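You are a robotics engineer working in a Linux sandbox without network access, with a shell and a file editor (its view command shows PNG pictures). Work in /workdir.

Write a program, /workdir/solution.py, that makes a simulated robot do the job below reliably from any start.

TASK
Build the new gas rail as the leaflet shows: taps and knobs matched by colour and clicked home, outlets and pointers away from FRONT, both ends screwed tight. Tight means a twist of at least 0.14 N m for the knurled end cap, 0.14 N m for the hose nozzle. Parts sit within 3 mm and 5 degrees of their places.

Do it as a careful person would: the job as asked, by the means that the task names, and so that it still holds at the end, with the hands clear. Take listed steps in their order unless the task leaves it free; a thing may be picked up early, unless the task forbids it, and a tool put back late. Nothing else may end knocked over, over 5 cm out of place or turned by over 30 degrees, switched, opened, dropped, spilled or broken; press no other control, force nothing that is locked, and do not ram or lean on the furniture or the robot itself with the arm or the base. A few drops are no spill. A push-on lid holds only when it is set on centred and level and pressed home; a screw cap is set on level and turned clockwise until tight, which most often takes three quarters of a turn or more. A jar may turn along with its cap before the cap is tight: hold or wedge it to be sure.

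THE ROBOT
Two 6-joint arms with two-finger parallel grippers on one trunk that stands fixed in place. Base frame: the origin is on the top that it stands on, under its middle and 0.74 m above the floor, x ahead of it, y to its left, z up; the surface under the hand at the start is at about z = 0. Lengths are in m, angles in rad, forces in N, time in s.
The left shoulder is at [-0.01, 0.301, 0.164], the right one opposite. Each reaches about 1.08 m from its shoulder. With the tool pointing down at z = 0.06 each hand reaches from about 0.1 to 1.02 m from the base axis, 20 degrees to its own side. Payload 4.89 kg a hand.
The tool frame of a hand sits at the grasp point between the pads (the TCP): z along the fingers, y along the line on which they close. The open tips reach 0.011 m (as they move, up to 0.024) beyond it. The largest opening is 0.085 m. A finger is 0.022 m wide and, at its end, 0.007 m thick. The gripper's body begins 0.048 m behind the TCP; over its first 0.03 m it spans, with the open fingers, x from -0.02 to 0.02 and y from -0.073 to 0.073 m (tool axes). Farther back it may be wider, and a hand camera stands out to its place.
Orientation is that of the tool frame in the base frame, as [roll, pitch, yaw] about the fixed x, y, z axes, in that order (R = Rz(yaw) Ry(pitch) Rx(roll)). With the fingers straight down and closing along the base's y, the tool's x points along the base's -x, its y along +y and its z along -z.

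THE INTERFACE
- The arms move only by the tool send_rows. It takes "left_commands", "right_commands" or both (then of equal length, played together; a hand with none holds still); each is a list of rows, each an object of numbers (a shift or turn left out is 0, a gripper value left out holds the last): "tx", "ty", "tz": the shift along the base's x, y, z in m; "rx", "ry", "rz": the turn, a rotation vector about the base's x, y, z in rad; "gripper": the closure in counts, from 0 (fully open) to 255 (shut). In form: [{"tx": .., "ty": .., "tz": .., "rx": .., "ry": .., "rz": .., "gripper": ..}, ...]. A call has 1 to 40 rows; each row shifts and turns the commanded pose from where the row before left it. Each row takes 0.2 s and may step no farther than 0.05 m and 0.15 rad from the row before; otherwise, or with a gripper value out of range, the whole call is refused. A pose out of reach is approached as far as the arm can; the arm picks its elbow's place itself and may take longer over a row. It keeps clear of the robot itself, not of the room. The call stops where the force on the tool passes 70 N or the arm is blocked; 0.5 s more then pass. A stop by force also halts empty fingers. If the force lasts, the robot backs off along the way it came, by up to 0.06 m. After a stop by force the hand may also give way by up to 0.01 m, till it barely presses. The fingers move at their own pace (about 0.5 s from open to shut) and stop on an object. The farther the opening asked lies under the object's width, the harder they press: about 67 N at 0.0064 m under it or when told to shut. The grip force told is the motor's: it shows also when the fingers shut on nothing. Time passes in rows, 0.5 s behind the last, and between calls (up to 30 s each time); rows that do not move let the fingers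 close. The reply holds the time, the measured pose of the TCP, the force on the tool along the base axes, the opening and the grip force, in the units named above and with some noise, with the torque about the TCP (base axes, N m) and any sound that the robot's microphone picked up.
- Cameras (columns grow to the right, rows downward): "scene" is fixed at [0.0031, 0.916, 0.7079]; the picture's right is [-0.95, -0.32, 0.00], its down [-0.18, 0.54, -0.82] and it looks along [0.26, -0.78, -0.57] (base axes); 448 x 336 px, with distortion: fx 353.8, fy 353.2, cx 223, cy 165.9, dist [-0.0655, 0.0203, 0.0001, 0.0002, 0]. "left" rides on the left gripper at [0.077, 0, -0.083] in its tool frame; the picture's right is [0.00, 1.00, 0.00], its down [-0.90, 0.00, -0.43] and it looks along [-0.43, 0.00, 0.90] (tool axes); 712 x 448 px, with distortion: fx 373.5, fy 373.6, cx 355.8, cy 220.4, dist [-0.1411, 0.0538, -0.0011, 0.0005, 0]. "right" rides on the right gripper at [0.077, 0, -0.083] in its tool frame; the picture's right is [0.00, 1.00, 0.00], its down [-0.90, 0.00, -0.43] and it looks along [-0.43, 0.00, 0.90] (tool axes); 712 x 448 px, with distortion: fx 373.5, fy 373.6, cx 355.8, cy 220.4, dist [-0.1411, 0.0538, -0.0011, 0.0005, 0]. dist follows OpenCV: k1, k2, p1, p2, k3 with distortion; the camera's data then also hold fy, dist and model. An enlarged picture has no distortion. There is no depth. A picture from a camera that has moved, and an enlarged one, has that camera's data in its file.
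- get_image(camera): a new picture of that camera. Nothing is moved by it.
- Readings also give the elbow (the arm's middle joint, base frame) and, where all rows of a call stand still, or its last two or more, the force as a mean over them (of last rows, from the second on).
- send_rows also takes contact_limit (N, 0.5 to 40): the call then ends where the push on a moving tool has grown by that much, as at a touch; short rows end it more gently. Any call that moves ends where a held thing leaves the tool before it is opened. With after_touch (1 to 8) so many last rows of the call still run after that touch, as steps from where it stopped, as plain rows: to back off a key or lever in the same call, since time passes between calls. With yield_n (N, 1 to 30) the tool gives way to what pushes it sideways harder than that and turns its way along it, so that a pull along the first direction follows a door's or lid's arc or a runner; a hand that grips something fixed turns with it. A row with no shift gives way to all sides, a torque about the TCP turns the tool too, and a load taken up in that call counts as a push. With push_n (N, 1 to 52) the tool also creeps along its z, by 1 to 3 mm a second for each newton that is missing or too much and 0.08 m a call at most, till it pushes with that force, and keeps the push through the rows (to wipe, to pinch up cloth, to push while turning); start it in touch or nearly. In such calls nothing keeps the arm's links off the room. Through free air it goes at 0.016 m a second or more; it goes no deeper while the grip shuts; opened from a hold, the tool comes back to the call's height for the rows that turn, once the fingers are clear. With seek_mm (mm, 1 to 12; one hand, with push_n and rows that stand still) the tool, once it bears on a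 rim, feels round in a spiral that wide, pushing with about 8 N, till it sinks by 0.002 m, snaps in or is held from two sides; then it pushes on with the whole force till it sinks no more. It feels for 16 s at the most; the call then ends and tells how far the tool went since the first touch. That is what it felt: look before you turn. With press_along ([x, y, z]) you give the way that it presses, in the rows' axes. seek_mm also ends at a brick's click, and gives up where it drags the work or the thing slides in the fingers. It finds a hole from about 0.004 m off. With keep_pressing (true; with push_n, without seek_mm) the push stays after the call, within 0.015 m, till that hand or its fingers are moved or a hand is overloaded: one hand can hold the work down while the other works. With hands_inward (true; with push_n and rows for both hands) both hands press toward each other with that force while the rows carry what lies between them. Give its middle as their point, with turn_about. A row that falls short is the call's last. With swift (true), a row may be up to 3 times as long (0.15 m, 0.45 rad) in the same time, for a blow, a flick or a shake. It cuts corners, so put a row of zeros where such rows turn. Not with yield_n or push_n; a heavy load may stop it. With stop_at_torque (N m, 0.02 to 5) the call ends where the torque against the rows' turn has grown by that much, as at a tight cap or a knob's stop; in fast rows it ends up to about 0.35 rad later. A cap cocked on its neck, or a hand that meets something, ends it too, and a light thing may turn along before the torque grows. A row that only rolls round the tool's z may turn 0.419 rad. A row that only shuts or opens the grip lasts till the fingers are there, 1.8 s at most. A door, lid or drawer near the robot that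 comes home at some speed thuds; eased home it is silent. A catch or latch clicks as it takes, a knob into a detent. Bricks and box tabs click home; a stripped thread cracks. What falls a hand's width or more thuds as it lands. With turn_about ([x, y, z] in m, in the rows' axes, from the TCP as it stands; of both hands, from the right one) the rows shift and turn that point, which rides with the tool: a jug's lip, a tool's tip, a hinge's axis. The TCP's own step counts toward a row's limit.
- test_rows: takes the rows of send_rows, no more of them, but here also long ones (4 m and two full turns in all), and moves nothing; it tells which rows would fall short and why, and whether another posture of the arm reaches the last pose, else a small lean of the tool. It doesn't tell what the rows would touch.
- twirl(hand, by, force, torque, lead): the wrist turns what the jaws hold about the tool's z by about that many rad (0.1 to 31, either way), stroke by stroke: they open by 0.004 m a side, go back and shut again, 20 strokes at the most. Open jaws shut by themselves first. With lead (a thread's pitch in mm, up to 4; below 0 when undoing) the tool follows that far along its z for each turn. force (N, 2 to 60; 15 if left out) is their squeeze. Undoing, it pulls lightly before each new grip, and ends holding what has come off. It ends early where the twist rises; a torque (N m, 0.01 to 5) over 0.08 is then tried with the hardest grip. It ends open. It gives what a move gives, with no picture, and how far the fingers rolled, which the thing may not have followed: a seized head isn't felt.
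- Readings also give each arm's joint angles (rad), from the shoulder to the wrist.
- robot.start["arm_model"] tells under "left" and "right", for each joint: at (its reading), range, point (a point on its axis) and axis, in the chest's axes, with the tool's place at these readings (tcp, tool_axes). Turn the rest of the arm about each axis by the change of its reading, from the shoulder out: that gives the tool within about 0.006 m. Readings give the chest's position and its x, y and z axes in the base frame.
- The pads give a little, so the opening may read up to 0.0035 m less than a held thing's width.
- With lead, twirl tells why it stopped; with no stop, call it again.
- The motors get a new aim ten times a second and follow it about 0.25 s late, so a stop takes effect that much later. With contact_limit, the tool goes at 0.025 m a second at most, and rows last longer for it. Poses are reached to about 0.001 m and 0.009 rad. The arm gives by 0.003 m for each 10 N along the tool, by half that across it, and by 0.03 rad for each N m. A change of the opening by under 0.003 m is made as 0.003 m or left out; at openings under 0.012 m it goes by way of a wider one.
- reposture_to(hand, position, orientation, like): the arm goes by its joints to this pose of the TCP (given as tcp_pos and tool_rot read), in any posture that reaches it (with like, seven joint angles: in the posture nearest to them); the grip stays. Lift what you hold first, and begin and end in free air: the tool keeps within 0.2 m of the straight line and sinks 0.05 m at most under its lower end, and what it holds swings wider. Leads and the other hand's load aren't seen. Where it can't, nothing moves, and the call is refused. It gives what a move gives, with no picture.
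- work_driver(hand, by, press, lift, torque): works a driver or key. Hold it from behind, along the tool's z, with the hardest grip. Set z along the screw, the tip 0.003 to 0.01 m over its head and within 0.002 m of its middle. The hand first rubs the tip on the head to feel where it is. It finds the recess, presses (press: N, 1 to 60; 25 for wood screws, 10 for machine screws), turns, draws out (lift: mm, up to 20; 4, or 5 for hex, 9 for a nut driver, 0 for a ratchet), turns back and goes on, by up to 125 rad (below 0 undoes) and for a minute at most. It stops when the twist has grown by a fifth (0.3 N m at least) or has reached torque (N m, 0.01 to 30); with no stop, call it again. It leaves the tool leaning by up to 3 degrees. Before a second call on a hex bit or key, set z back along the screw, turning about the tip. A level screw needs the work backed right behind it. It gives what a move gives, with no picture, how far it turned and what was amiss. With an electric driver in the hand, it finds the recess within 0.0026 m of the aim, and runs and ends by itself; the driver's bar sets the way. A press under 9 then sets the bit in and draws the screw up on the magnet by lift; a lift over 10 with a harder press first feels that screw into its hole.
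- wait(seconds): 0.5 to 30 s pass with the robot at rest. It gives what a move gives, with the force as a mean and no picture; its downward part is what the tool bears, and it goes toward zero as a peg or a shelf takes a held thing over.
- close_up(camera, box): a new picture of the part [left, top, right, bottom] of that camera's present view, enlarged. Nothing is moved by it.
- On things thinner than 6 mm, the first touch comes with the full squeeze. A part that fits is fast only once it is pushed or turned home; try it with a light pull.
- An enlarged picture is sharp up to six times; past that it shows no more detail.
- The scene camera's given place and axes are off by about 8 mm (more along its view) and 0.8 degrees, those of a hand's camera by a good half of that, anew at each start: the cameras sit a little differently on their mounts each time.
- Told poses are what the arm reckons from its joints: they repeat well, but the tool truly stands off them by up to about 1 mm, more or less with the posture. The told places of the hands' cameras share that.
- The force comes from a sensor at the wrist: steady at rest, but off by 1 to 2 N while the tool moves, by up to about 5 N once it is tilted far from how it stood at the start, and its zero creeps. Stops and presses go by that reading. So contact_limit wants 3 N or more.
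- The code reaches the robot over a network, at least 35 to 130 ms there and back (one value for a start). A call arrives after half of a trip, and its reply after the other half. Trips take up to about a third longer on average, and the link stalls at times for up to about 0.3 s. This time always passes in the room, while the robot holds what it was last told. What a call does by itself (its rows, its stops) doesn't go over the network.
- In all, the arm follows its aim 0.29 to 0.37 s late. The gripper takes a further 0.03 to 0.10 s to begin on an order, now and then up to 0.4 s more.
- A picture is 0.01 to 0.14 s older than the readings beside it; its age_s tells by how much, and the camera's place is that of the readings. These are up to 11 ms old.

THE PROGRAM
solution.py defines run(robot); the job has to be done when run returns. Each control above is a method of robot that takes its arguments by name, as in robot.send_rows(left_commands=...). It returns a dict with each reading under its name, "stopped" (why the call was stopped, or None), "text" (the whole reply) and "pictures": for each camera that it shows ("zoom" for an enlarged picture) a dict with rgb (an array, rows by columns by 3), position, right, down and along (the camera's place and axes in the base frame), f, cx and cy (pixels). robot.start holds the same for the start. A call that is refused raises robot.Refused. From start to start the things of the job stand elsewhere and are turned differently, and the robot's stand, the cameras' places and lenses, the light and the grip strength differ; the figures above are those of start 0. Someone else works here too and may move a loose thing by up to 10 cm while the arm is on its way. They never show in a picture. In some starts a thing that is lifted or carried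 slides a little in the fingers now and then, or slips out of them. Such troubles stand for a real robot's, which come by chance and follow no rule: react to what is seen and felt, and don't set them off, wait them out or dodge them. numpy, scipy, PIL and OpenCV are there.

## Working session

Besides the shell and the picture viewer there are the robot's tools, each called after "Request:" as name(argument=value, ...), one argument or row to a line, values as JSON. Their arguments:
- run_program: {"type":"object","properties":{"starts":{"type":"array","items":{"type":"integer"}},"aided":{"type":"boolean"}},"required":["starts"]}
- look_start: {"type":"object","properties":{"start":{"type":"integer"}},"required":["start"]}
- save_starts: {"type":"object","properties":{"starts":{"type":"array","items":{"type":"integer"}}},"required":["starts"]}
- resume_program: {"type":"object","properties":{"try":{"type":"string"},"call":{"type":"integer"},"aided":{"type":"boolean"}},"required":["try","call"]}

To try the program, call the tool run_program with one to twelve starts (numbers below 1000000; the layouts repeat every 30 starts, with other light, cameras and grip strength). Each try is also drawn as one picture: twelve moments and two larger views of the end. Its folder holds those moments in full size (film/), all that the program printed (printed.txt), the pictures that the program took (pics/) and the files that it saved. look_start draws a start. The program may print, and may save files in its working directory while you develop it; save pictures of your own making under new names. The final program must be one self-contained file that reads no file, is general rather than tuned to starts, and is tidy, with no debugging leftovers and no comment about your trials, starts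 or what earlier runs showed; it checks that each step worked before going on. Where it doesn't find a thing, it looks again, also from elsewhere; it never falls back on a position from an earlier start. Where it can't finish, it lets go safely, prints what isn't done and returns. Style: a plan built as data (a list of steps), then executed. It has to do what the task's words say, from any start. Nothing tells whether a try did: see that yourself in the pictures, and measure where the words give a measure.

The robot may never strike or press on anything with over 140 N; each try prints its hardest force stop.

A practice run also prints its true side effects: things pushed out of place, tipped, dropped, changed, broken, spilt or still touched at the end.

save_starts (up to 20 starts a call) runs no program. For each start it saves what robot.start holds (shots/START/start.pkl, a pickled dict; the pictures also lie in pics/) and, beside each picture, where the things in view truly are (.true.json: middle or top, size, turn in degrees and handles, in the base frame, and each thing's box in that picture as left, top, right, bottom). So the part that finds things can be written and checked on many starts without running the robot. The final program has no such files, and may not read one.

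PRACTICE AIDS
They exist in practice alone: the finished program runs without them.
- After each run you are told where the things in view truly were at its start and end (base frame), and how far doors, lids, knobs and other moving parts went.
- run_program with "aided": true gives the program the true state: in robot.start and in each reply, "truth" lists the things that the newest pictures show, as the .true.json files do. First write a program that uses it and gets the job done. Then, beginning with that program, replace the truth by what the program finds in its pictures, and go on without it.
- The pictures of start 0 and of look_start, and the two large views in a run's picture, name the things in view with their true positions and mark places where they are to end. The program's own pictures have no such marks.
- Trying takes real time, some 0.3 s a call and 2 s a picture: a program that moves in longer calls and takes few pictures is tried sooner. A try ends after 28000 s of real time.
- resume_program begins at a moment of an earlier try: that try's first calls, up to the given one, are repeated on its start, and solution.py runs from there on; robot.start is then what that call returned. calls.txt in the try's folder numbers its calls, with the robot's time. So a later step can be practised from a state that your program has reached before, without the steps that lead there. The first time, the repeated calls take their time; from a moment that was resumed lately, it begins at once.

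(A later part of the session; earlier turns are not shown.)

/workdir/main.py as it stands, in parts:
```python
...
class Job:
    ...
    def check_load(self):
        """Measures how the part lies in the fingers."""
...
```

Request:
run_program(
  starts=[51,49,21,46,60,70],
  aided=true,
)

```text
start 51: the program ran to its end; ended at 922 s after 647 calls; force stops 0; side effects: none; picture: runs/027_start51/film.png
truly, at the start (base frame, m): ignition switch middle [0.415, -0.046, 0.018], turned -50.0 degrees; ignition switch middle [0.229, -0.218, 0.018], turned 11.0 degrees; ignition switch middle [0.177, -0.32, 0.018], turned 96.0 degrees; small gas tap middle [0.392, 0.188, 0.047], turned 0.0 degrees; small control knob middle [0.404, -0.385, 0.025], turned -98.0 degrees; medium gas tap middle [0.312, 0.188, 0.047], turned 0.0 degrees; medium control knob middle [0.312, -0.39, 0.025], turned -125.0 degrees; large gas tap middle [0.232, 0.188, 0.047], turned 0.0 degrees; large control knob middle [0.232, -0.39, 0.025], turned -80.0 degrees; knurled end cap middle [0.221, 0.312, 0.023], turned -107.0 degrees; hose nozzle middle [0.442, 0.216, 0.026], turned -33.0 degrees; new gas manifold middle [0.322, -0.07, 0.051], turned -90.0 degrees; orange t-shirt middle [0.318, -0.578, 0.036], its own corners (two of the hem, then the upper outer ends) [[0.323, -0.657, 0.005], [0.314, -0.585, 0.005], [0.416, -0.529, 0.005], [0.241, -0.633, 0.005]], the middle of its top edge [0.341, -0.494, 0.009], 21% lying open; washing basket middle [0.327, -0.581, 0.04], turned 0.0 degrees; gas rail work board middle [0.322, -0.07, 0.014], turned -90.0 degrees; gas rail leaflet middle [0.591, 0.165, 0.133], turned -90.0 degrees
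truly, at the end (base frame, m): ignition switch middle [0.322, -0.07, 0.114], turned -4.0 degrees; ignition switch middle [0.322, 0.005, 0.114], turned 72.0 degrees; ignition switch middle [0.322, -0.145, 0.114], turned 110.0 degrees; small gas tap middle [0.33, 0.005, 0.103], turned -90.0 degrees; small control knob middle [0.322, 0.005, 0.135], turned -90.0 degrees; medium gas tap middle [0.33, -0.07, 0.103], turned -90.0 degrees; medium control knob middle [0.322, -0.07, 0.135], turned -90.0 degrees; large gas tap middle [0.33, -0.145, 0.103], turned -90.0 degrees; large control knob middle [0.322, -0.145, 0.135], turned -90.0 degrees; knurled end cap middle [0.322, 0.07, 0.085], turned -115.0 degrees; hose nozzle middle [0.322, -0.21, 0.099], turned 24.0 degrees
161 Setback: the hose nozzle slipped out of the fingers
478 Setback: the blue tap slipped out of the fingers
922 The gas rail is built.

start 49: the program ran to its end; ended at 1134 s after 753 calls; force stops 0; side effects: none; picture: runs/027_start49/film.png
truly, at the start (base frame, m): ignition switch middle [0.404, 0.007, 0.018], turned 135.0 degrees; ignition switch middle [0.227, -0.028, 0.018], turned -45.0 degrees; ignition switch middle [0.205, -0.132, 0.018], turned 118.0 degrees; small gas tap middle [0.392, 0.388, 0.047], turned 0.0 degrees; small control knob middle [0.392, -0.19, 0.025], turned -70.0 degrees; medium gas tap middle [0.312, 0.388, 0.047], turned 0.0 degrees; medium control knob middle [0.312, -0.19, 0.025], turned -125.0 degrees; large gas tap middle [0.232, 0.388, 0.047], turned 0.0 degrees; large control knob middle [0.232, -0.19, 0.025], turned -80.0 degrees; knurled end cap middle [0.382, 0.558, 0.013], turned 6.0 degrees; hose nozzle middle [0.437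, 0.305, 0.026], turned 121.0 degrees; wok hob leaflet middle [0.591, -0.105, 0.133], turned -90.0 degrees; gas rail leaflet middle [0.6, 0.358, 0.133], turned -91.0 degrees; new gas manifold middle [0.322, 0.13, 0.051], turned -90.0 degrees; gas rail work board middle [0.322, 0.13, 0.014], turned -90.0 degrees; orange t-shirt middle [0.318, -0.378, 0.036], its own corners (two of the hem, then the upper outer ends) [[0.322, -0.457, 0.005], [0.314, -0.385, 0.005], [0.416, -0.329, 0.005], [0.241, -0.433, 0.005]], the middle of its top edge [0.341, -0.294, 0.009], 21% lying open
truly, at the end (base frame, m): ignition switch middle [0.323, 0.055, 0.114], turned 91.0 degrees; ignition switch middle [0.323, 0.131, 0.114], turned -33.0 degrees; ignition switch middle [0.323, 0.205, 0.114], turned 133.0 degrees; small gas tap middle [0.331, 0.205, 0.103], turned -90.0 degrees; small control knob middle [0.323, 0.205, 0.135], turned -90.0 degrees; medium gas tap middle [0.331, 0.13, 0.103], turned -91.0 degrees; medium control knob middle [0.323, 0.13, 0.135], turned -90.0 degrees; large gas tap middle [0.331, 0.055, 0.103], turned -91.0 degrees; large control knob middle [0.323, 0.055, 0.135], turned -90.0 degrees; knurled end cap middle [0.323, 0.27, 0.085], turned -30.0 degrees; hose nozzle middle [0.322, -0.01, 0.099], turned -115.0 degrees
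277 Setback: the end cap slipped out of the fingers
444 Setback: the blue tap slipped out of the fingers
1036 Setback: the fingers did not close on the white knob
1134 The gas rail is built.

start 21: the program ran to its end; ended at 1467 s after 661 calls; force stops 0; side effects: none; picture: runs/027_start21/film.png
truly, at the start (base frame, m): ignition switch middle [0.415, -0.046, 0.018], turned -50.0 degrees; ignition switch middle [0.229, -0.218, 0.018], turned 11.0 degrees; ignition switch middle [0.177, -0.32, 0.018], turned 96.0 degrees; small gas tap middle [0.392, 0.188, 0.047], turned 0.0 degrees; small control knob middle [0.404, -0.385, 0.025], turned -98.0 degrees; medium gas tap middle [0.312, 0.188, 0.047], turned 0.0 degrees; medium control knob middle [0.312, -0.39, 0.025], turned -125.0 degrees; large gas tap middle [0.232, 0.188, 0.047], turned 0.0 degrees; large control knob middle [0.232, -0.39, 0.025], turned -80.0 degrees; knurled end cap middle [0.221, 0.312, 0.023], turned -107.0 degrees; hose nozzle middle [0.442, 0.216, 0.026], turned -33.0 degrees; gas rail leaflet middle [0.591, 0.165, 0.133], turned -90.0 degrees; orange t-shirt middle [0.318, -0.578, 0.036], its own corners (two of the hem, then the upper outer ends) [[0.323, -0.657, 0.005], [0.314, -0.585, 0.005], [0.416, -0.529, 0.005], [0.241, -0.633, 0.005]], the middle of its top edge [0.341, -0.494, 0.009], 21% lying open; new gas manifold middle [0.322, -0.07, 0.051], turned -90.0 degrees; washing basket middle [0.327, -0.581, 0.04], turned 0.0 degrees; wok hob leaflet middle [0.591, -0.305, 0.133], turned -90.0 degrees
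truly, at the end (base frame, m): ignition switch middle [0.415, -0.046, 0.018], turned -50.0 degrees; ignition switch middle [0.229, -0.218, 0.018], turned 11.0 degrees; ignition switch middle [0.177, -0.32, 0.018], turned 96.0 degrees; small gas tap middle [0.392, 0.188, 0.047], turned 0.0 degrees; small control knob middle [0.404, -0.385, 0.025], turned -98.0 degrees; medium gas tap middle [0.313, 0.189, 0.047], turned -12.0 degrees; medium control knob middle [0.312, -0.39, 0.025], turned -125.0 degrees; large gas tap middle [0.231, 0.188, 0.047], turned 2.0 degrees; large control knob middle [0.232, -0.39, 0.025], turned -80.0 degrees; knurled end cap middle [0.219, -0.066, 0.023], turned -9.0 degrees; hose nozzle middle [0.321, -0.21, 0.099], turned -115.0 degrees; wok hob leaflet middle [0.591, -0.305, 0.133], turned -90.0 degrees; orange t-shirt middle [0.318, -0.578, 0.036], its own corners (two of the hem, then the upper outer ends) [[0.323, -0.657, 0.005], [0.314, -0.585, 0.005], [0.416, -0.529, 0.005], [0.241, -0.633, 0.005]], the middle of its top edge [0.341, -0.494, 0.009], 21% lying open; washing basket middle [0.327, -0.581, 0.04], turned 0.0 degrees; new gas manifold middle [0.322, -0.07, 0.051], turned -90.0 degrees; gas rail work board middle [0.322, -0.07, 0.014], turned -90.0 degrees
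180 Setback: the hose nozzle is not seen in the fingers
296 Setback: the hose nozzle is not seen in the fingers
627 Setback: the end cap slipped out of the fingers
703 Setback: the right hand has no clear way
996 Setback: there is no way to take the end cap
1096 Setback: there is no way to take the end cap
ABORT

start 46: the program ran to its end; ended at 1749 s after 932 calls; force stops 0; side effects: none; picture: runs/027_start46/film.png
truly, at the start (base frame, m): ignition switch middle [0.511, 0.091, 0.018], turned 60.0 degrees; ignition switch middle [0.361, -0.223, 0.018], turned -179.0 degrees; ignition switch middle [0.251, -0.161, 0.018], turned -179.0 degrees; small gas tap middle [0.442, 0.288, 0.047], turned 0.0 degrees; small control knob middle [0.439, -0.309, 0.025], turned 55.0 degrees; medium gas tap middle [0.362, 0.288, 0.047], turned 0.0 degrees; medium control knob middle [0.371, -0.308, 0.025], turned -146.0 degrees; large gas tap middle [0.282, 0.288, 0.047], turned 0.0 degrees; large control knob middle [0.282, -0.29, 0.025], turned -80.0 degrees; knurled end cap middle [0.498, 0.195, 0.023], turned -67.0 degrees; hose nozzle middle [0.368, 0.394, 0.026], turned -144.0 degrees; orange t-shirt middle [0.368, -0.478, 0.036], its own corners (two of the hem, then the upper outer ends) [[0.372, -0.557, 0.005], [0.364, -0.485, 0.005], [0.466, -0.429, 0.005], [0.291, -0.533, 0.005]], the middle of its top edge [0.391, -0.394, 0.009], 21% lying open; washing basket middle [0.377, -0.481, 0.04], turned 0.0 degrees; wok hob leaflet middle [0.641, -0.205, 0.133], turned -90.0 degrees; gas rail leaflet middle [0.649, 0.293, 0.133], turned -90.0 degrees; new gas manifold middle [0.372, 0.03, 0.051], turned -90.0 degrees
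truly, at the end (base frame, m): ignition switch middle [0.372, -0.045, 0.114], turned 105.0 degrees; ignition switch middle [0.371, 0.105, 0.114], turned -165.0 degrees; ignition switch middle [0.372, 0.031, 0.114], turned -165.0 degrees; small gas tap middle [0.379, 0.105, 0.103], turned -89.0 degrees; small control knob middle [0.265, 0.027, 0.025], turned -65.0 degrees; medium gas tap middle [0.379, 0.03, 0.103], turned -90.0 degrees; medium control knob middle [0.371, -0.308, 0.025], turned -146.0 degrees; large gas tap middle [0.379, -0.045, 0.103], turned -90.0 degrees; large control knob middle [0.282, -0.29, 0.025], turned -80.0 degrees; knurled end cap middle [0.371, 0.17, 0.085], turned -76.0 degrees; hose nozzle middle [0.372, -0.11, 0.099], turned 134.0 degrees; wok hob leaflet middle [0.641, -0.205, 0.133], turned -90.0 degrees; orange t-shirt middle [0.368, -0.478, 0.036], its own corners (two of the hem, then the upper outer ends) [[0.372, -0.557, 0.005], [0.364, -0.485, 0.005], [0.466, -0.429, 0.005], [0.291, -0.533, 0.005]], the middle of its top edge [0.391, -0.394, 0.009], 21% lying open; washing basket middle [0.377, -0.481, 0.04], turned 0.0 degrees; new gas manifold middle [0.371, 0.03, 0.051], turned -90.0 degrees; gas rail work board middle [0.372, 0.03, 0.014], turned -90.0 degrees
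162 Setback: the hose nozzle slipped out of the fingers
576 Setback: the white tap slipped out of the fingers
898 Setback: the fingers did not close on the blue knob
966 Setback: the blue knob slipped out of the fingers
1029 Setback: there is no way to take the blue knob
ABORT

start 60: the program ran to its end; ended at 1097 s after 700 calls; force stops 0; side effects: none; picture: runs/027_start60/film.png
truly, at the start (base frame, m): ignition switch middle [0.51, -0.181, 0.018], turned -104.0 degrees; ignition switch middle [0.341, -0.13, 0.018], turned 61.0 degrees; ignition switch middle [0.073, -0.208, 0.006], turned -154.0 degrees; small gas tap middle [0.442, 0.338, 0.047], turned 0.0 degrees; small control knob middle [0.442, -0.24, 0.025], turned -70.0 degrees; medium gas tap middle [0.362, 0.338, 0.047], turned 0.0 degrees; medium control knob middle [0.362, -0.24, 0.025], turned -125.0 degrees; large gas tap middle [0.282, 0.338, 0.047], turned 0.0 degrees; large control knob middle [0.282, -0.24, 0.025], turned -80.0 degrees; knurled end cap middle [0.436, 0.454, 0.023], turned 124.0 degrees; hose nozzle middle [0.512, 0.194, 0.026], turned -52.0 degrees; orange t-shirt middle [0.368, -0.428, 0.036], its own corners (two of the hem, then the upper outer ends) [[0.372, -0.507, 0.005], [0.364, -0.435, 0.005], [0.466, -0.379, 0.005], [0.291, -0.483, 0.005]], the middle of its top edge [0.391, -0.344, 0.009], 21% lying open; washing basket middle [0.377, -0.431, 0.04], turned 0.0 degrees; checked tea towel middle [0.405, 0.62, 0.021], its own corners [[0.261, 0.62, 0.001], [0.417, 0.556, 0.001], [0.503, 0.685, 0.001], [0.367, 0.663, 0.004]], 22% lying open; gas rail leaflet middle [0.651, 0.299, 0.133], turned -91.0 degrees
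truly, at the end (base frame, m): ignition switch middle [0.372, 0.156, 0.114], turned -73.0 degrees; ignition switch middle [0.372, 0.08, 0.114], turned 31.0 degrees; ignition switch middle [0.372, 0.005, 0.114], turned -80.0 degrees; small gas tap middle [0.38, 0.156, 0.103], turned -90.0 degrees; small control knob middle [0.372, 0.155, 0.135], turned -90.0 degrees; medium gas tap middle [0.38, 0.08, 0.103], turned -90.0 degrees; medium control knob middle [0.372, 0.08, 0.135], turned -90.0 degrees; large gas tap middle [0.38, 0.006, 0.103], turned -89.0 degrees; large control knob middle [0.372, 0.005, 0.135], turned -90.0 degrees; knurled end cap middle [0.371, 0.22, 0.085], turned 71.0 degrees; hose nozzle middle [0.372, -0.06, 0.099], turned 109.0 degrees
161 Setback: the hose nozzle slipped out of the fingers
525 Setback: the white tap slipped out of the fingers
998 Setback: the fingers did not close on the white knob
1097 The gas rail is built.

start 70: the program ran to its end; ended at 1009 s after 658 calls; force stops 0; side effects: none; picture: runs/027_start70/film.png
truly, at the start (base frame, m): ignition switch middle [0.436, 0.061, 0.018], turned -116.0 degrees; ignition switch middle [0.293, -0.123, 0.018], turned -110.0 degrees; ignition switch middle [0.194, -0.087, 0.018], turned -114.0 degrees; small gas tap middle [0.392, 0.338, 0.047], turned 0.0 degrees; small control knob middle [0.392, -0.24, 0.025], turned -70.0 degrees; medium gas tap middle [0.312, 0.338, 0.047], turned 0.0 degrees; medium control knob middle [0.312, -0.24, 0.025], turned -125.0 degrees; large gas tap middle [0.232, 0.338, 0.047], turned 0.0 degrees; large control knob middle [0.232, -0.24, 0.025], turned -80.0 degrees; knurled end cap middle [0.326, 0.475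, 0.023], turned -92.0 degrees; hose nozzle middle [0.347, 0.392, 0.026], turned -154.0 degrees; wok hob leaflet middle [0.591, -0.155, 0.133], turned -90.0 degrees; gas rail leaflet middle [0.597, 0.285, 0.133], turned -92.0 degrees; new gas manifold middle [0.322, 0.08, 0.051], turned -90.0 degrees; gas rail work board middle [0.322, 0.08, 0.014], turned -90.0 degrees; orange t-shirt middle [0.318, -0.428, 0.036], its own corners (two of the hem, then the upper outer ends) [[0.322, -0.507, 0.005], [0.314, -0.435, 0.005], [0.416, -0.379, 0.005], [0.241, -0.483, 0.005]], the middle of its top edge [0.341, -0.344, 0.009], 21% lying open
truly, at the end (base frame, m): ignition switch middle [0.321, 0.005, 0.114], turned -107.0 degrees; ignition switch middle [0.321, 0.155, 0.114], turned -50.0 degrees; ignition switch middle [0.321, 0.081, 0.114], turned -153.0 degrees; small gas tap middle [0.329, 0.155, 0.103], turned -89.0 degrees; small control knob middle [0.321, 0.155, 0.135], turned -89.0 degrees; medium gas tap middle [0.329, 0.08, 0.103], turned -89.0 degrees; medium control knob middle [0.321, 0.08, 0.135], turned -89.0 degrees; large gas tap middle [0.329, 0.005, 0.103], turned -89.0 degrees; large control knob middle [0.321, 0.005, 0.135], turned -89.0 degrees; knurled end cap middle [0.321, 0.22, 0.085], turned -85.0 degrees; hose nozzle middle [0.321, -0.06, 0.099], turned 52.0 degrees
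173 Setback: the hose nozzle slipped out of the fingers
717 Setback: the ignition switch slipped out of the fingers
1009 The gas rail is built.
```

```bash
cd /workdir && cp main.py solution.py; for d in runs/027_*; do echo $d; grep -E "DROP|GRIP.*open (5[0-9]|6[0-9])" $d/log.txt | cut -c1-150 | head -4; done
```

```text
runs/027_start21
 623.3 #350    !! DROP end cap [302.3 177.9 122.2]
runs/027_start46
 571.6 #357    !! DROP white tap [279.1 280.5 179.5]
 962.2 #602    !! DROP blue knob [403.3  43.4 175.8]
runs/027_start49
 272.7 #169    !! DROP end cap [350.8 420.  127.2]
 440.0 #271    !! DROP blue tap [386.5 351.6 130.8]
runs/027_start51
 157.1 #106    !! DROP hose nozzle [341.8  27.  154.6]
 473.8 #294    !! DROP blue tap [370.  106.2 128.5]
runs/027_start60
 156.5 #100    !! DROP hose nozzle [353.1  53.3 171.2]
 520.4 #327    !! DROP white tap [335.7 248.4 192.4]
runs/027_start70
 168.4 #106    !! DROP hose nozzle [377.8 342.6 142.9]
 229.9 #152   GRIP hose nozzle left cost 4.4 lean 10 slant 90 open 65 tool [444.2 533.5  29.6] hold [ -4.  -14.   16.9] [-0.0, 1.0, 0.0] stopover 48 3
 262.2 #156   GRIP hose nozzle left cost 4.1 lean 10 slant 90 open 65 tool [443.2 531.7  29.8] hold [ -4.  -14.   16.9] [0.0, 1.0, -0.0] stopover 48 1
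 712.6 #449    !! DROP ignition switch [434.2  62.3 140.4]
```

```bash
cd /workdir; awk '$1>620 && $1<1000' runs/027_start21/log.txt | grep -vE "^\s*[0-9.]+ #[0-9]+ +(\.|id) |JUNK.*$" | grep -v "RAIL" | cut -c1-175 | head -32; echo; echo JUNK21; grep -E "(STUDY|ID) [a-z ]+ 0\.(2|3|4|5)[0-9].*JUNK" runs/027_start21/log.txt | cut -c1-120 | head -8; echo; awk '$1>960 && $1<1035' runs/027_start46/log.txt | grep -vE "^\s*[0-9.]+ #[0-9]+ +(\.|id) " | grep -v RAIL| cut -c1-175 | head -22
```

```text
 620.5 #347   == insert end cap
 623.3 #350    !! DROP end cap [302.3 177.9 122.2]
 627.3 #354  !! Setback: the end cap slipped out of the fingers
 627.3 #354  == recover
 628.3 #355   == scan [ 26.8 246.3]
 631.5 #359    ID end cap 0.51 [275.  168.8  39.4] tilt179 z>-158 x>-62 1 o104 TRUE knurled end  [-2.  -0.8 -0.4] y-29.0 t180 0.7s
 631.5 #366  == put_on end cap
 640.8 #370   FIT examine end cap 0.02 d [ 0.  -0.  -0.2] [ 0.1 -0.3  0.1] o112
 640.8 #370   == study [275.  168.8  39.4] end cap
 650.5 #379    STUDY end cap 0.65 [274.8 167.9  39.7] tilt180 z>-60 x>-62 o113 o114 o115 TRUE knurled end  [-1.8  0.1 -0.7] y-29.0 t180 20.1s
 650.5 #380   GRIP end cap right cost 9.8 lean 40 slant 140 open 42 tool [289.5 178.1  54.9] hold [-3.9 -0.  23.1] [0.64, -0.0, 0.77] stopover 48 15.8s
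 688.7 #383   FIT look_again end cap 0.32 d [ 0.1  1.1 -0.1] [0.1 1.1 0.1] o116
 688.7 #384   GRIP end cap right cost 9.0 lean 50 slant 131 open 42 tool [288.2 176.1  57.6] hold [ 4.1 -0.  23.1] [0.76, -0.0, 0.65] stopover 48 9.3s
 703.4 #388   == set_down 
 703.4 #388  !! Setback: the right hand has no clear way
 703.4 #388  == recover
 711.0 #394   == scan [ 11.5 243.7]
 720.0 #399    ID end cap 0.43 [275.  168.9  40.5] tilt173 z>-176 x>-62 1 o117 TRUE knurled end  [-1.  -0.9 -1.5] y-39.0 t180 0.7s
 720.0 #404  == put_on end cap
 728.2 #408   FIT examine end cap 0.02 d [-0.2  0.2 -2.5] [-0.4 -0.4  0.2] o123
 728.2 #408   == study [275.  168.9  40.5] end cap
 737.9 #417    STUDY end cap 0.64 [276.1 168.3  39.7] tilt180 z>-80 x>-61 o124 o125 o126 TRUE knurled end  [-2.1 -0.3 -0.7] y-39.0 t180 20.1s
 737.9 #418   GRIP end cap right cost 9.9 lean 30 slant 150 open 42 tool [265.4 177.7  56.4] hold [-4.   0.  21.6] [0.5, 0.0, 0.87] stopover 48 18.4s
 771.4 #421   FIT look_again end cap 0.21 d [-2.   0.5  0. ] [ 0.  -0.3  0.4] o127
 771.4 #421   == study [276.1 168.3  39.7] end cap
 780.6 #430    STUDY end cap 0.64 [276.  168.5  39.6] tilt180 z>150 x>-61 o128 o129 o130 TRUE knurled end  [-2.  -0.5 -0.6] y-39.0 t180 18.5s
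 780.6 #431   GRIP end cap right cost 10.6 lean 50 slant 130 open 42 tool [290.9 175.5  53.5] hold [ 0.1 -0.  21.6] [0.76, -0.0, 0.65] stopover 48 10.0s
 817.5 #434   FIT look_again end cap 0.20 d [ 1.6  1.6 -0.1] [-0.8  1.1  0.3] o131
 817.5 #434   == study [276.  168.5  39.6] end cap
 831.6 #443    STUDY end cap 0.65 [276.1 168.4  39.4] tilt180 z>-104 x>-63 o132 o133 o134 TRUE knurled end  [-2.1 -0.4 -0.4] y-39.0 t180 19.1s
 831.6 #444   GRIP end cap right cost 7.1 lean 50 slant 130 open 42 tool [264.9 171.6  54.5] hold [ 4.1  0.  18.6] [0.77, 0.0, 0.64] stopover 12 9.2s
 863.9 #447   FIT look_again end cap 0.25 d [-2.8  0.3 -0.3] [ 0.7 -0.5 -0.5] o135

JUNK21
1209.3 #582    STUDY end cap 0.26 [ 512.9 -294.7   15.4] tilt30 z>151 x>-30 o181 o182 o183 JUNK 19.5s
1209.3 #582    STUDY end cap 0.26 [ 492.9 -233.6   28.9] tilt66 z>78 x>-103 o184 o185 o186 JUNK 20.1s
1242.9 #587    ID end cap 0.22 [ 15.2 -28.4  11.1] tilt0 z>-19 x>0 4 o188 JUNK 1.6s
1263.1 #601    STUDY end cap 0.21 [ 33.4 -21.2  14.2] tilt104 z>-73 x>-74 o197 o198 o199 JUNK 19.3s
1303.5 #611    STUDY end cap 0.23 [ 507.7 -117.8   13.8] tilt17 z>160 x>-29 o200 o201 o202 JUNK 19.8s
1303.5 #611    STUDY end cap 0.31 [497.4 -58.7  25.8] tilt66 z>78 x>-102 o203 o204 o205 JUNK 20.4s
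1387.0 #638    STUDY end cap 0.23 [ 505.5 -411.4   16.8] tilt106 z>180 x>-180 o218 o219 o220 JUNK 19.0s
1387.0 #638    STUDY end cap 0.21 [ 515.3 -350.9   13. ] tilt14 z>-83 x>107 o221 o222 o223 JUNK 19.7s

 962.2 #602    !! DROP blue knob [403.3  43.4 175.8]
 966.5 #606  !! Setback: the blue knob slipped out of the fingers
 966.5 #606  == recover
 967.5 #607   == scan [80. 12.]
 973.2 #611    ID none [461.6 249.4  22. ] 5 o122 JUNK 1.2s
 973.2 #612    ID none [359.2 285.2  22. ] 4 o123 JUNK 1.2s
 973.2 #613    ID white knob 0.12 [553.3  89.9   8. ] tilt0 z>29 x>-7 4 o124 TRUE small contro [-14.3  -5.9  12. ] y115.0 t133 1.9s
 973.2 #614    ID none [389.5 260.8  22. ] 4 o125 JUNK 1.1s
 973.2 #614  == put_on blue knob
 982.2 #618   FIT examine blue knob 0.02 d [ 0.  -0.   3.1] [0.2 0.2 1.3] o126
 982.2 #618   == scan [ 80. -70.]
 986.2 #622    ID green knob 0.79 [ 370.9 -307.    20. ] tilt0 z>-96 x>-55 4 o127 TRUE medium contr [ 0.1 -1.   5. ] y-146.0 t0 1.3s
 986.2 #623    ID blue knob 0.01 [549.1  92.5   8. ] tilt0 z>15 x>117 4 o128 TRUE small contro [-10.1  -8.5  12. ] y115.0 t133 2.0s
 986.2 #624    ID end cap 0.04 [ 557.2 -174.3   11.7] tilt177 z>-92 x>-61 1 o129 JUNK 1.0s
 986.2 #624   == study [534.4  77.7  22. ] blue knob
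 998.9 #633    STUDY blue knob 0.39 [542.7  85.8  22.4] tilt132 z>-161 x>-149 o130 o131 o132 TRUE small contro [-3.7 -1.8 -2.4] y115.0 t133 22.4s
 998.9 #633   == study [ 532.8 -190.3   22. ] blue knob
1028.7 #642    STUDY blue knob 0.50 [ 550.2 -131.2   13.5] tilt75 z>1 x>-165 o133 o134 o135 JUNK 22.1s
1028.7 #642  !! Setback: there is no way to take the blue knob
1028.7 #642  == recover
1028.7 #642   == scan [  80. -323.]
```

```bash
cd /workdir && F() { grep -vE "^\s*[0-9.]+ #[0-9]+ +(\.|id) |RAIL|ID .*JUNK" | sed -E 's/ o[0-9]{3}//g; s/ +/ /g; s/hold \[[^]]*\] \[[^]]*\]//' | cut -c1-140; }; awk '$1>863 && $1<1000' runs/027_start21/log.txt | F | head -16; echo; awk '$1>1028' runs/027_start46/log.txt | grep -E "STUDY|GRIP|!!|set_down" | F | head -24; echo; awk '$1>150 && $1<300' runs/027_start21/log.txt | grep -E "GRIP|!!|check_load|ID hose.*TRUE hose" | F | head -12
python - <<'E'
import cv2,numpy as np,glob
fs=[glob.glob(f'/workdir/runs/027_start46/o{n}_*.jpg')[0] for n in (130,133,134)]+[f for f in sorted(glob.glob('/workdir/runs/027_start21/o*check_load.jpg'))][:3]
ims=[cv2.resize(cv2.imread(f),(400,252)) for f in fs]; print([f[-22:] for f in fs])
cv2.imwrite('/workdir/v/a.png',np.vstack([np.hstack(ims[:3]),np.hstack(ims[3:])]))
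E
```

```text
 863.9 #447 FIT look_again end cap 0.25 d [-2.8 0.3 -0.3] [ 0.7 -0.5 -0.5]
 863.9 #447 == study [276.1 168.4 39.4] end cap
 873.6 #456 STUDY end cap 0.64 [276. 168.5 39.6] tilt180 z>-79 x>-62 TRUE knurled end [-2. -0.5 -0.6] y-39.0 t180 22.4s
 873.6 #457 GRIP end cap right cost 10.5 lean 30 slant 150 open 42 tool [287.1 177.3 56.3]  stopover 48 10.8s
 911.9 #460 FIT look_again end cap 0.24 d [-0.4 0.9 0. ] [0.4 1.4 0.7]
 911.9 #460 == study [276. 168.5 39.6] end cap
 926.0 #469 STUDY end cap 0.65 [276.1 168.3 39.5] tilt180 z>-136 x>-64 TRUE knurled end [-2.1 -0.3 -0.5] y-39.0 t180 22.2s
 926.0 #470 oracle right hand would fall short: row 15, 16 (row 15: the arm would meet the robot's body; short by 0.026 m and 0.017 rad; no 
 926.0 #471 oracle right hand would fall short: row 27 (row 27: the arm would meet the robot's body; short by 0.088 m and 0.035 rad; no clea
 926.0 #472 GRIP end cap right cost 7.6 lean 50 slant 130 open 42 tool [264.7 170.1 54.6]  stopover 12 11.1s
 964.0 #476 == set_down 
 972.9 #480 FIT check_load end cap 0.67 d [ 0.3 -0.8 1.5] [-0. -1.6 0. ] 0.5s
 984.0 #489 == study [221.8 -65.7 22.6] end cap
 995.5 #499 STUDY end cap 0.61 [220.7 -66. 23.4] tilt178 z>153 x>-62 TRUE knurled end [-1.7 0. -0.4] y-9.0 t180 21.9s
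 995.5 #499 !! Setback: there is no way to take the end cap
 995.5 #499 == recover

1028.7 #642 STUDY blue knob 0.50 [ 550.2 -131.2 13.5] tilt75 z>1 x>-165 JUNK 22.1s
1028.7 #642 !! Setback: there is no way to take the blue knob
1071.2 #660 STUDY blue knob 0.17 [541. 90.1 34.2] tilt158 z>-54 x>-47 TRUE small contro [ -2. -6.1 -14.2] y115.0 t133 21.5s
1071.2 #660 STUDY blue knob 0.27 [541.2 85.6 20.5] tilt144 z>-159 x>84 TRUE small contro [-2.2 -1.6 -0.5] y115.0 t133 22.2s
1124.1 #677 STUDY blue knob 0.24 [ 566.8 -358.2 49.3] tilt31 z>27 x>-67 JUNK 19.9s
1124.1 #677 STUDY blue knob 0.12 [ 538. -367.1 34.6] tilt63 z>0 x>-73 JUNK 19.2s
1172.0 #693 STUDY blue knob 0.39 [542.3 85.5 23.3] tilt132 z>-162 x>-150 TRUE small contro [-3.3 -1.5 -3.3] y115.0 t133 21.8s
1211.8 #705 STUDY blue knob 0.30 [ 569.5 -351.2 54.6] tilt106 z>-31 x>-34 JUNK 18.3s
1211.8 #705 STUDY blue knob 0.31 [ 535.7 -342.7 26.6] tilt92 z>-179 x>-136 JUNK 20.8s
1260.5 #724 STUDY blue knob 0.24 [ 578. -356.7 23.6] tilt149 z>-145 x>-156 JUNK 20.8s
1260.5 #724 STUDY blue knob 0.22 [ 571.7 -390.1 16.4] tilt81 z>106 x>-49 JUNK 21.6s
1297.4 #732 STUDY blue knob 0.24 [ 60.5 -346.4 17.5] tilt72 z>-88 x>95 JUNK 12.0s
1297.4 #732 STUDY blue knob 0.22 [ 64.1 -345.8 16.7] tilt75 z>-80 x>100 JUNK 12.8s
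1340.3 #750 STUDY blue knob 0.15 [ 233.1 -372.7 19.1] tilt62 z>-91 x>88 JUNK 20.0s
1340.3 #750 STUDY blue knob 0.15 [ 233.6 -372.6 19.4] tilt62 z>-91 x>93 JUNK 19.2s
1378.3 #759 STUDY blue knob 0.13 [ 370.7 -374.1 28.4] tilt100 z>100 x>102 JUNK 17.7s
1378.3 #759 STUDY blue knob 0.03 [ 363.8 -359.3 24.6] tilt72 z>-32 x>-9 JUNK 17.7s
1423.7 #774 STUDY blue knob 0.23 [ 571.9 -172.4 19.7] tilt73 z>61 x>-123 JUNK 17.2s
1423.7 #774 STUDY blue knob 0.22 [ 556.6 -192.3 12.6] tilt82 z>109 x>-42 JUNK 19.0s
1481.6 #799 STUDY blue knob 0.00 [377.3 105. 100.4] tilt86 z>-175 x>133 TRUE small gas ta [ 1.7 -0. 2.6] y-89.0 t0 18.9s
1481.6 #799 STUDY blue knob 0.00 [372.3 131.8 33.9] tilt69 z>21 x>-93 JUNK 19.9s
1553.2 #833 STUDY blue knob 0.11 [377. 108.1 40.5] tilt91 z>-179 x>177 JUNK 19.1s
1553.2 #833 STUDY blue knob 0.01 [369.2 164.4 41.8] tilt59 z>-91 x>88 JUNK 18.6s
1599.1 #856 STUDY blue knob 0.27 [ 67.8 373.1 17.4] tilt105 z>-21 x>-21 JUNK 12.8s

 153.6 #101 FIT check_load hose nozzle 0.39 d [ 1.6 -0.4 1.2] [-0. -0.6 0. ] 0.8s
 164.0 #110 GRIP hose nozzle left cost 0.4 lean 20 slant 1 open 43 tool [230.4 -62.5 39.6]  stopover False 0.5s
 169.2 #114 ID hose nozzle 0.57 [222.1 -68.5 22.7] tilt0 z>165 x>-0 1 TRUE hose nozzle [-1.1 1.5 13.3] y-134.0 t0 0.7s
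 169.2 #115 GRIP hose nozzle left cost 0.3 lean 0 slant 0 open 43 tool [222.1 -68.5 38. ]  stopover False 0.3s
 179.9 #124 FIT check_load hose nozzle 0.18 d [ 0.6 -0.5 1.3] [-0. 0.2 0. ] 1.0s
 179.9 #124 !! Setback: the hose nozzle is not seen in the fingers
 193.0 #134 ID hose nozzle 0.62 [224.5 -70.2 22.7] tilt0 z>-41 x>-1 4 TRUE hose nozzle [-2.5 0.2 13.3] y-137.0 t0 1.1s
 239.6 #157 ID hose nozzle 0.58 [226.1 -69.9 22.7] tilt0 z>4 x>-0 4 TRUE hose nozzle [-4.1 -0.1 13.3] y-137.0 t0 1.1s
 239.6 #163 GRIP hose nozzle left cost 0.3 lean 0 slant 0 open 43 tool [226.1 -69.9 38. ]  stopover False 0.4s
 250.4 #166 ID hose nozzle 0.58 [221.3 -70.8 22.7] tilt0 z>75 x>1 1 TRUE hose nozzle [ 0.7 0.8 13.3] y-137.0 t0 0.7s
 258.9 #176 GRIP hose nozzle left cost 0.3 lean 0 slant 1 open 43 tool [223.5 -73.9 42.7]  stopover False 0.3s
 286.6 #180 GRIP hose nozzle left cost 0.3 lean 1 slant 2 open 43 tool [220.5 -71.4 42.6]  stopover False 0.2s
['start46/o130_study.jpg', 'start46/o133_study.jpg', 'start46/o134_study.jpg', '21/o040_check_load.jpg', '21/o042_check_load.jpg', '21/o065_check_load.jpg']
```

View /workdir/v/a.png

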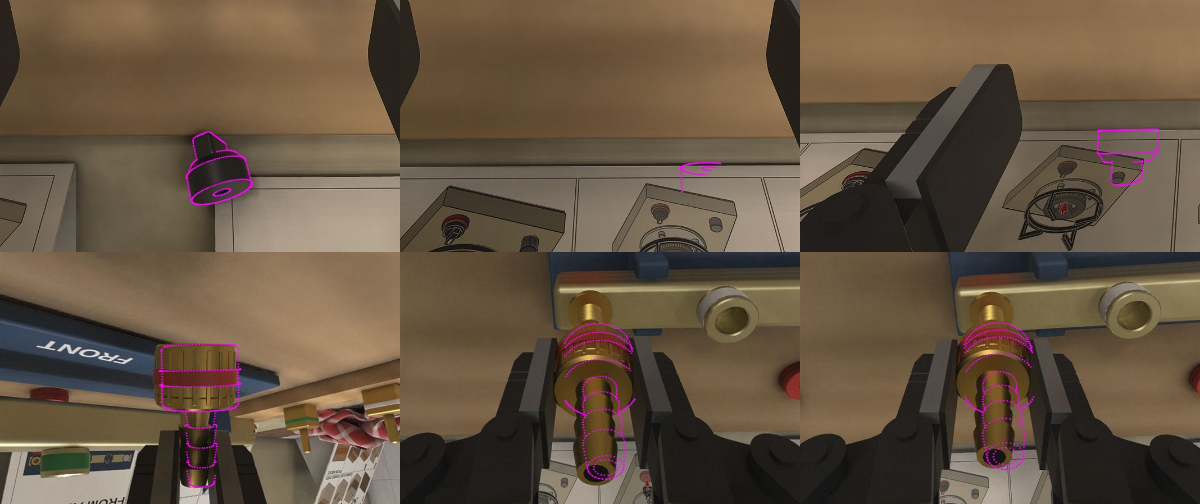

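```bash
cd /workdir; ls; cat mk.sh; wc -l src/*.py; cmp main.py solution.py && echo same; ls runs | tail -30
```

```text
__pycache__
cal.pkl
caps.pkl
collect13.py
collect18.py
cs.py
data.py
dev.py
devlib.py
dv.py
e1.py
e2.py
e3.py
e4.py
e5.py
e6.py
ed.py
fallback_v1.py
fallback_v2.py
geo1.py
geo2.py
geo3.py
gt.pkl
inject.txt
lay.py
layouts.txt
main.py
main_prev.py
mk.sh
od.py
ov.py
pics
rep.py
replay.py
runs
sheet.py
shots
solution.py
src
src_v1
src_v2
src_v3
src_v4
src_v5
src_v6
st.py
start0
stub.py
studies.pkl
t1.py
t109.py
t22.py
t62.py
t_b.py
t_big.py
t_blob.py
t_cal.py
t_cal2.py
t_cal3.py
t_cap.py
t_cap2.py
t_click.py
t_comp.py
t_f.py
t_fing.py
t_fing2.py
t_groove.py
t_groove2.py
t_gt.py
t_id.py
t_load.py
t_loadlib.py
t_mask.py
t_mast.py
t_one.py
t_ov.py
t_park.py
t_part.py
t_ped.py
t_plan.py
t_post.py
t_rail.py
t_rail2.py
t_ring.py
t_sc.py
t_seek.py
t_show.py
t_show2.py
t_sink.py
t_st2.py
t_st3.py
t_sv.py
t_trap.py
t_tune.py
t_tv.py
t_wall.py
tab.py
tum.py
v
vis0.py
x0.pkl
yo.py
cat /workdir/src/p*.py > /workdir/main.py
   15 src/p0_head.py
  140 src/p1_geometry.py
  217 src/p2_shapes.py
  451 src/p3_vision.py
  217 src/p4_arms.py
  120 src/p5_grips.py
  550 src/p6_job.py
   49 src/p7_plan.py
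 1759 total
same
024_start112
024_start91
024_start92
024_start93
024_start94
024_start96
024_start97
024_start98
024_start99
025_start100
025_start103
025_start105
025_start106
025_start107
025_start108
025_start109
025_start90
025_start95
026_start109
026_start115
026_start49
026_start51
026_start54
026_start55
027_start21
027_start46
027_start49
027_start51
027_start60
027_start70
```

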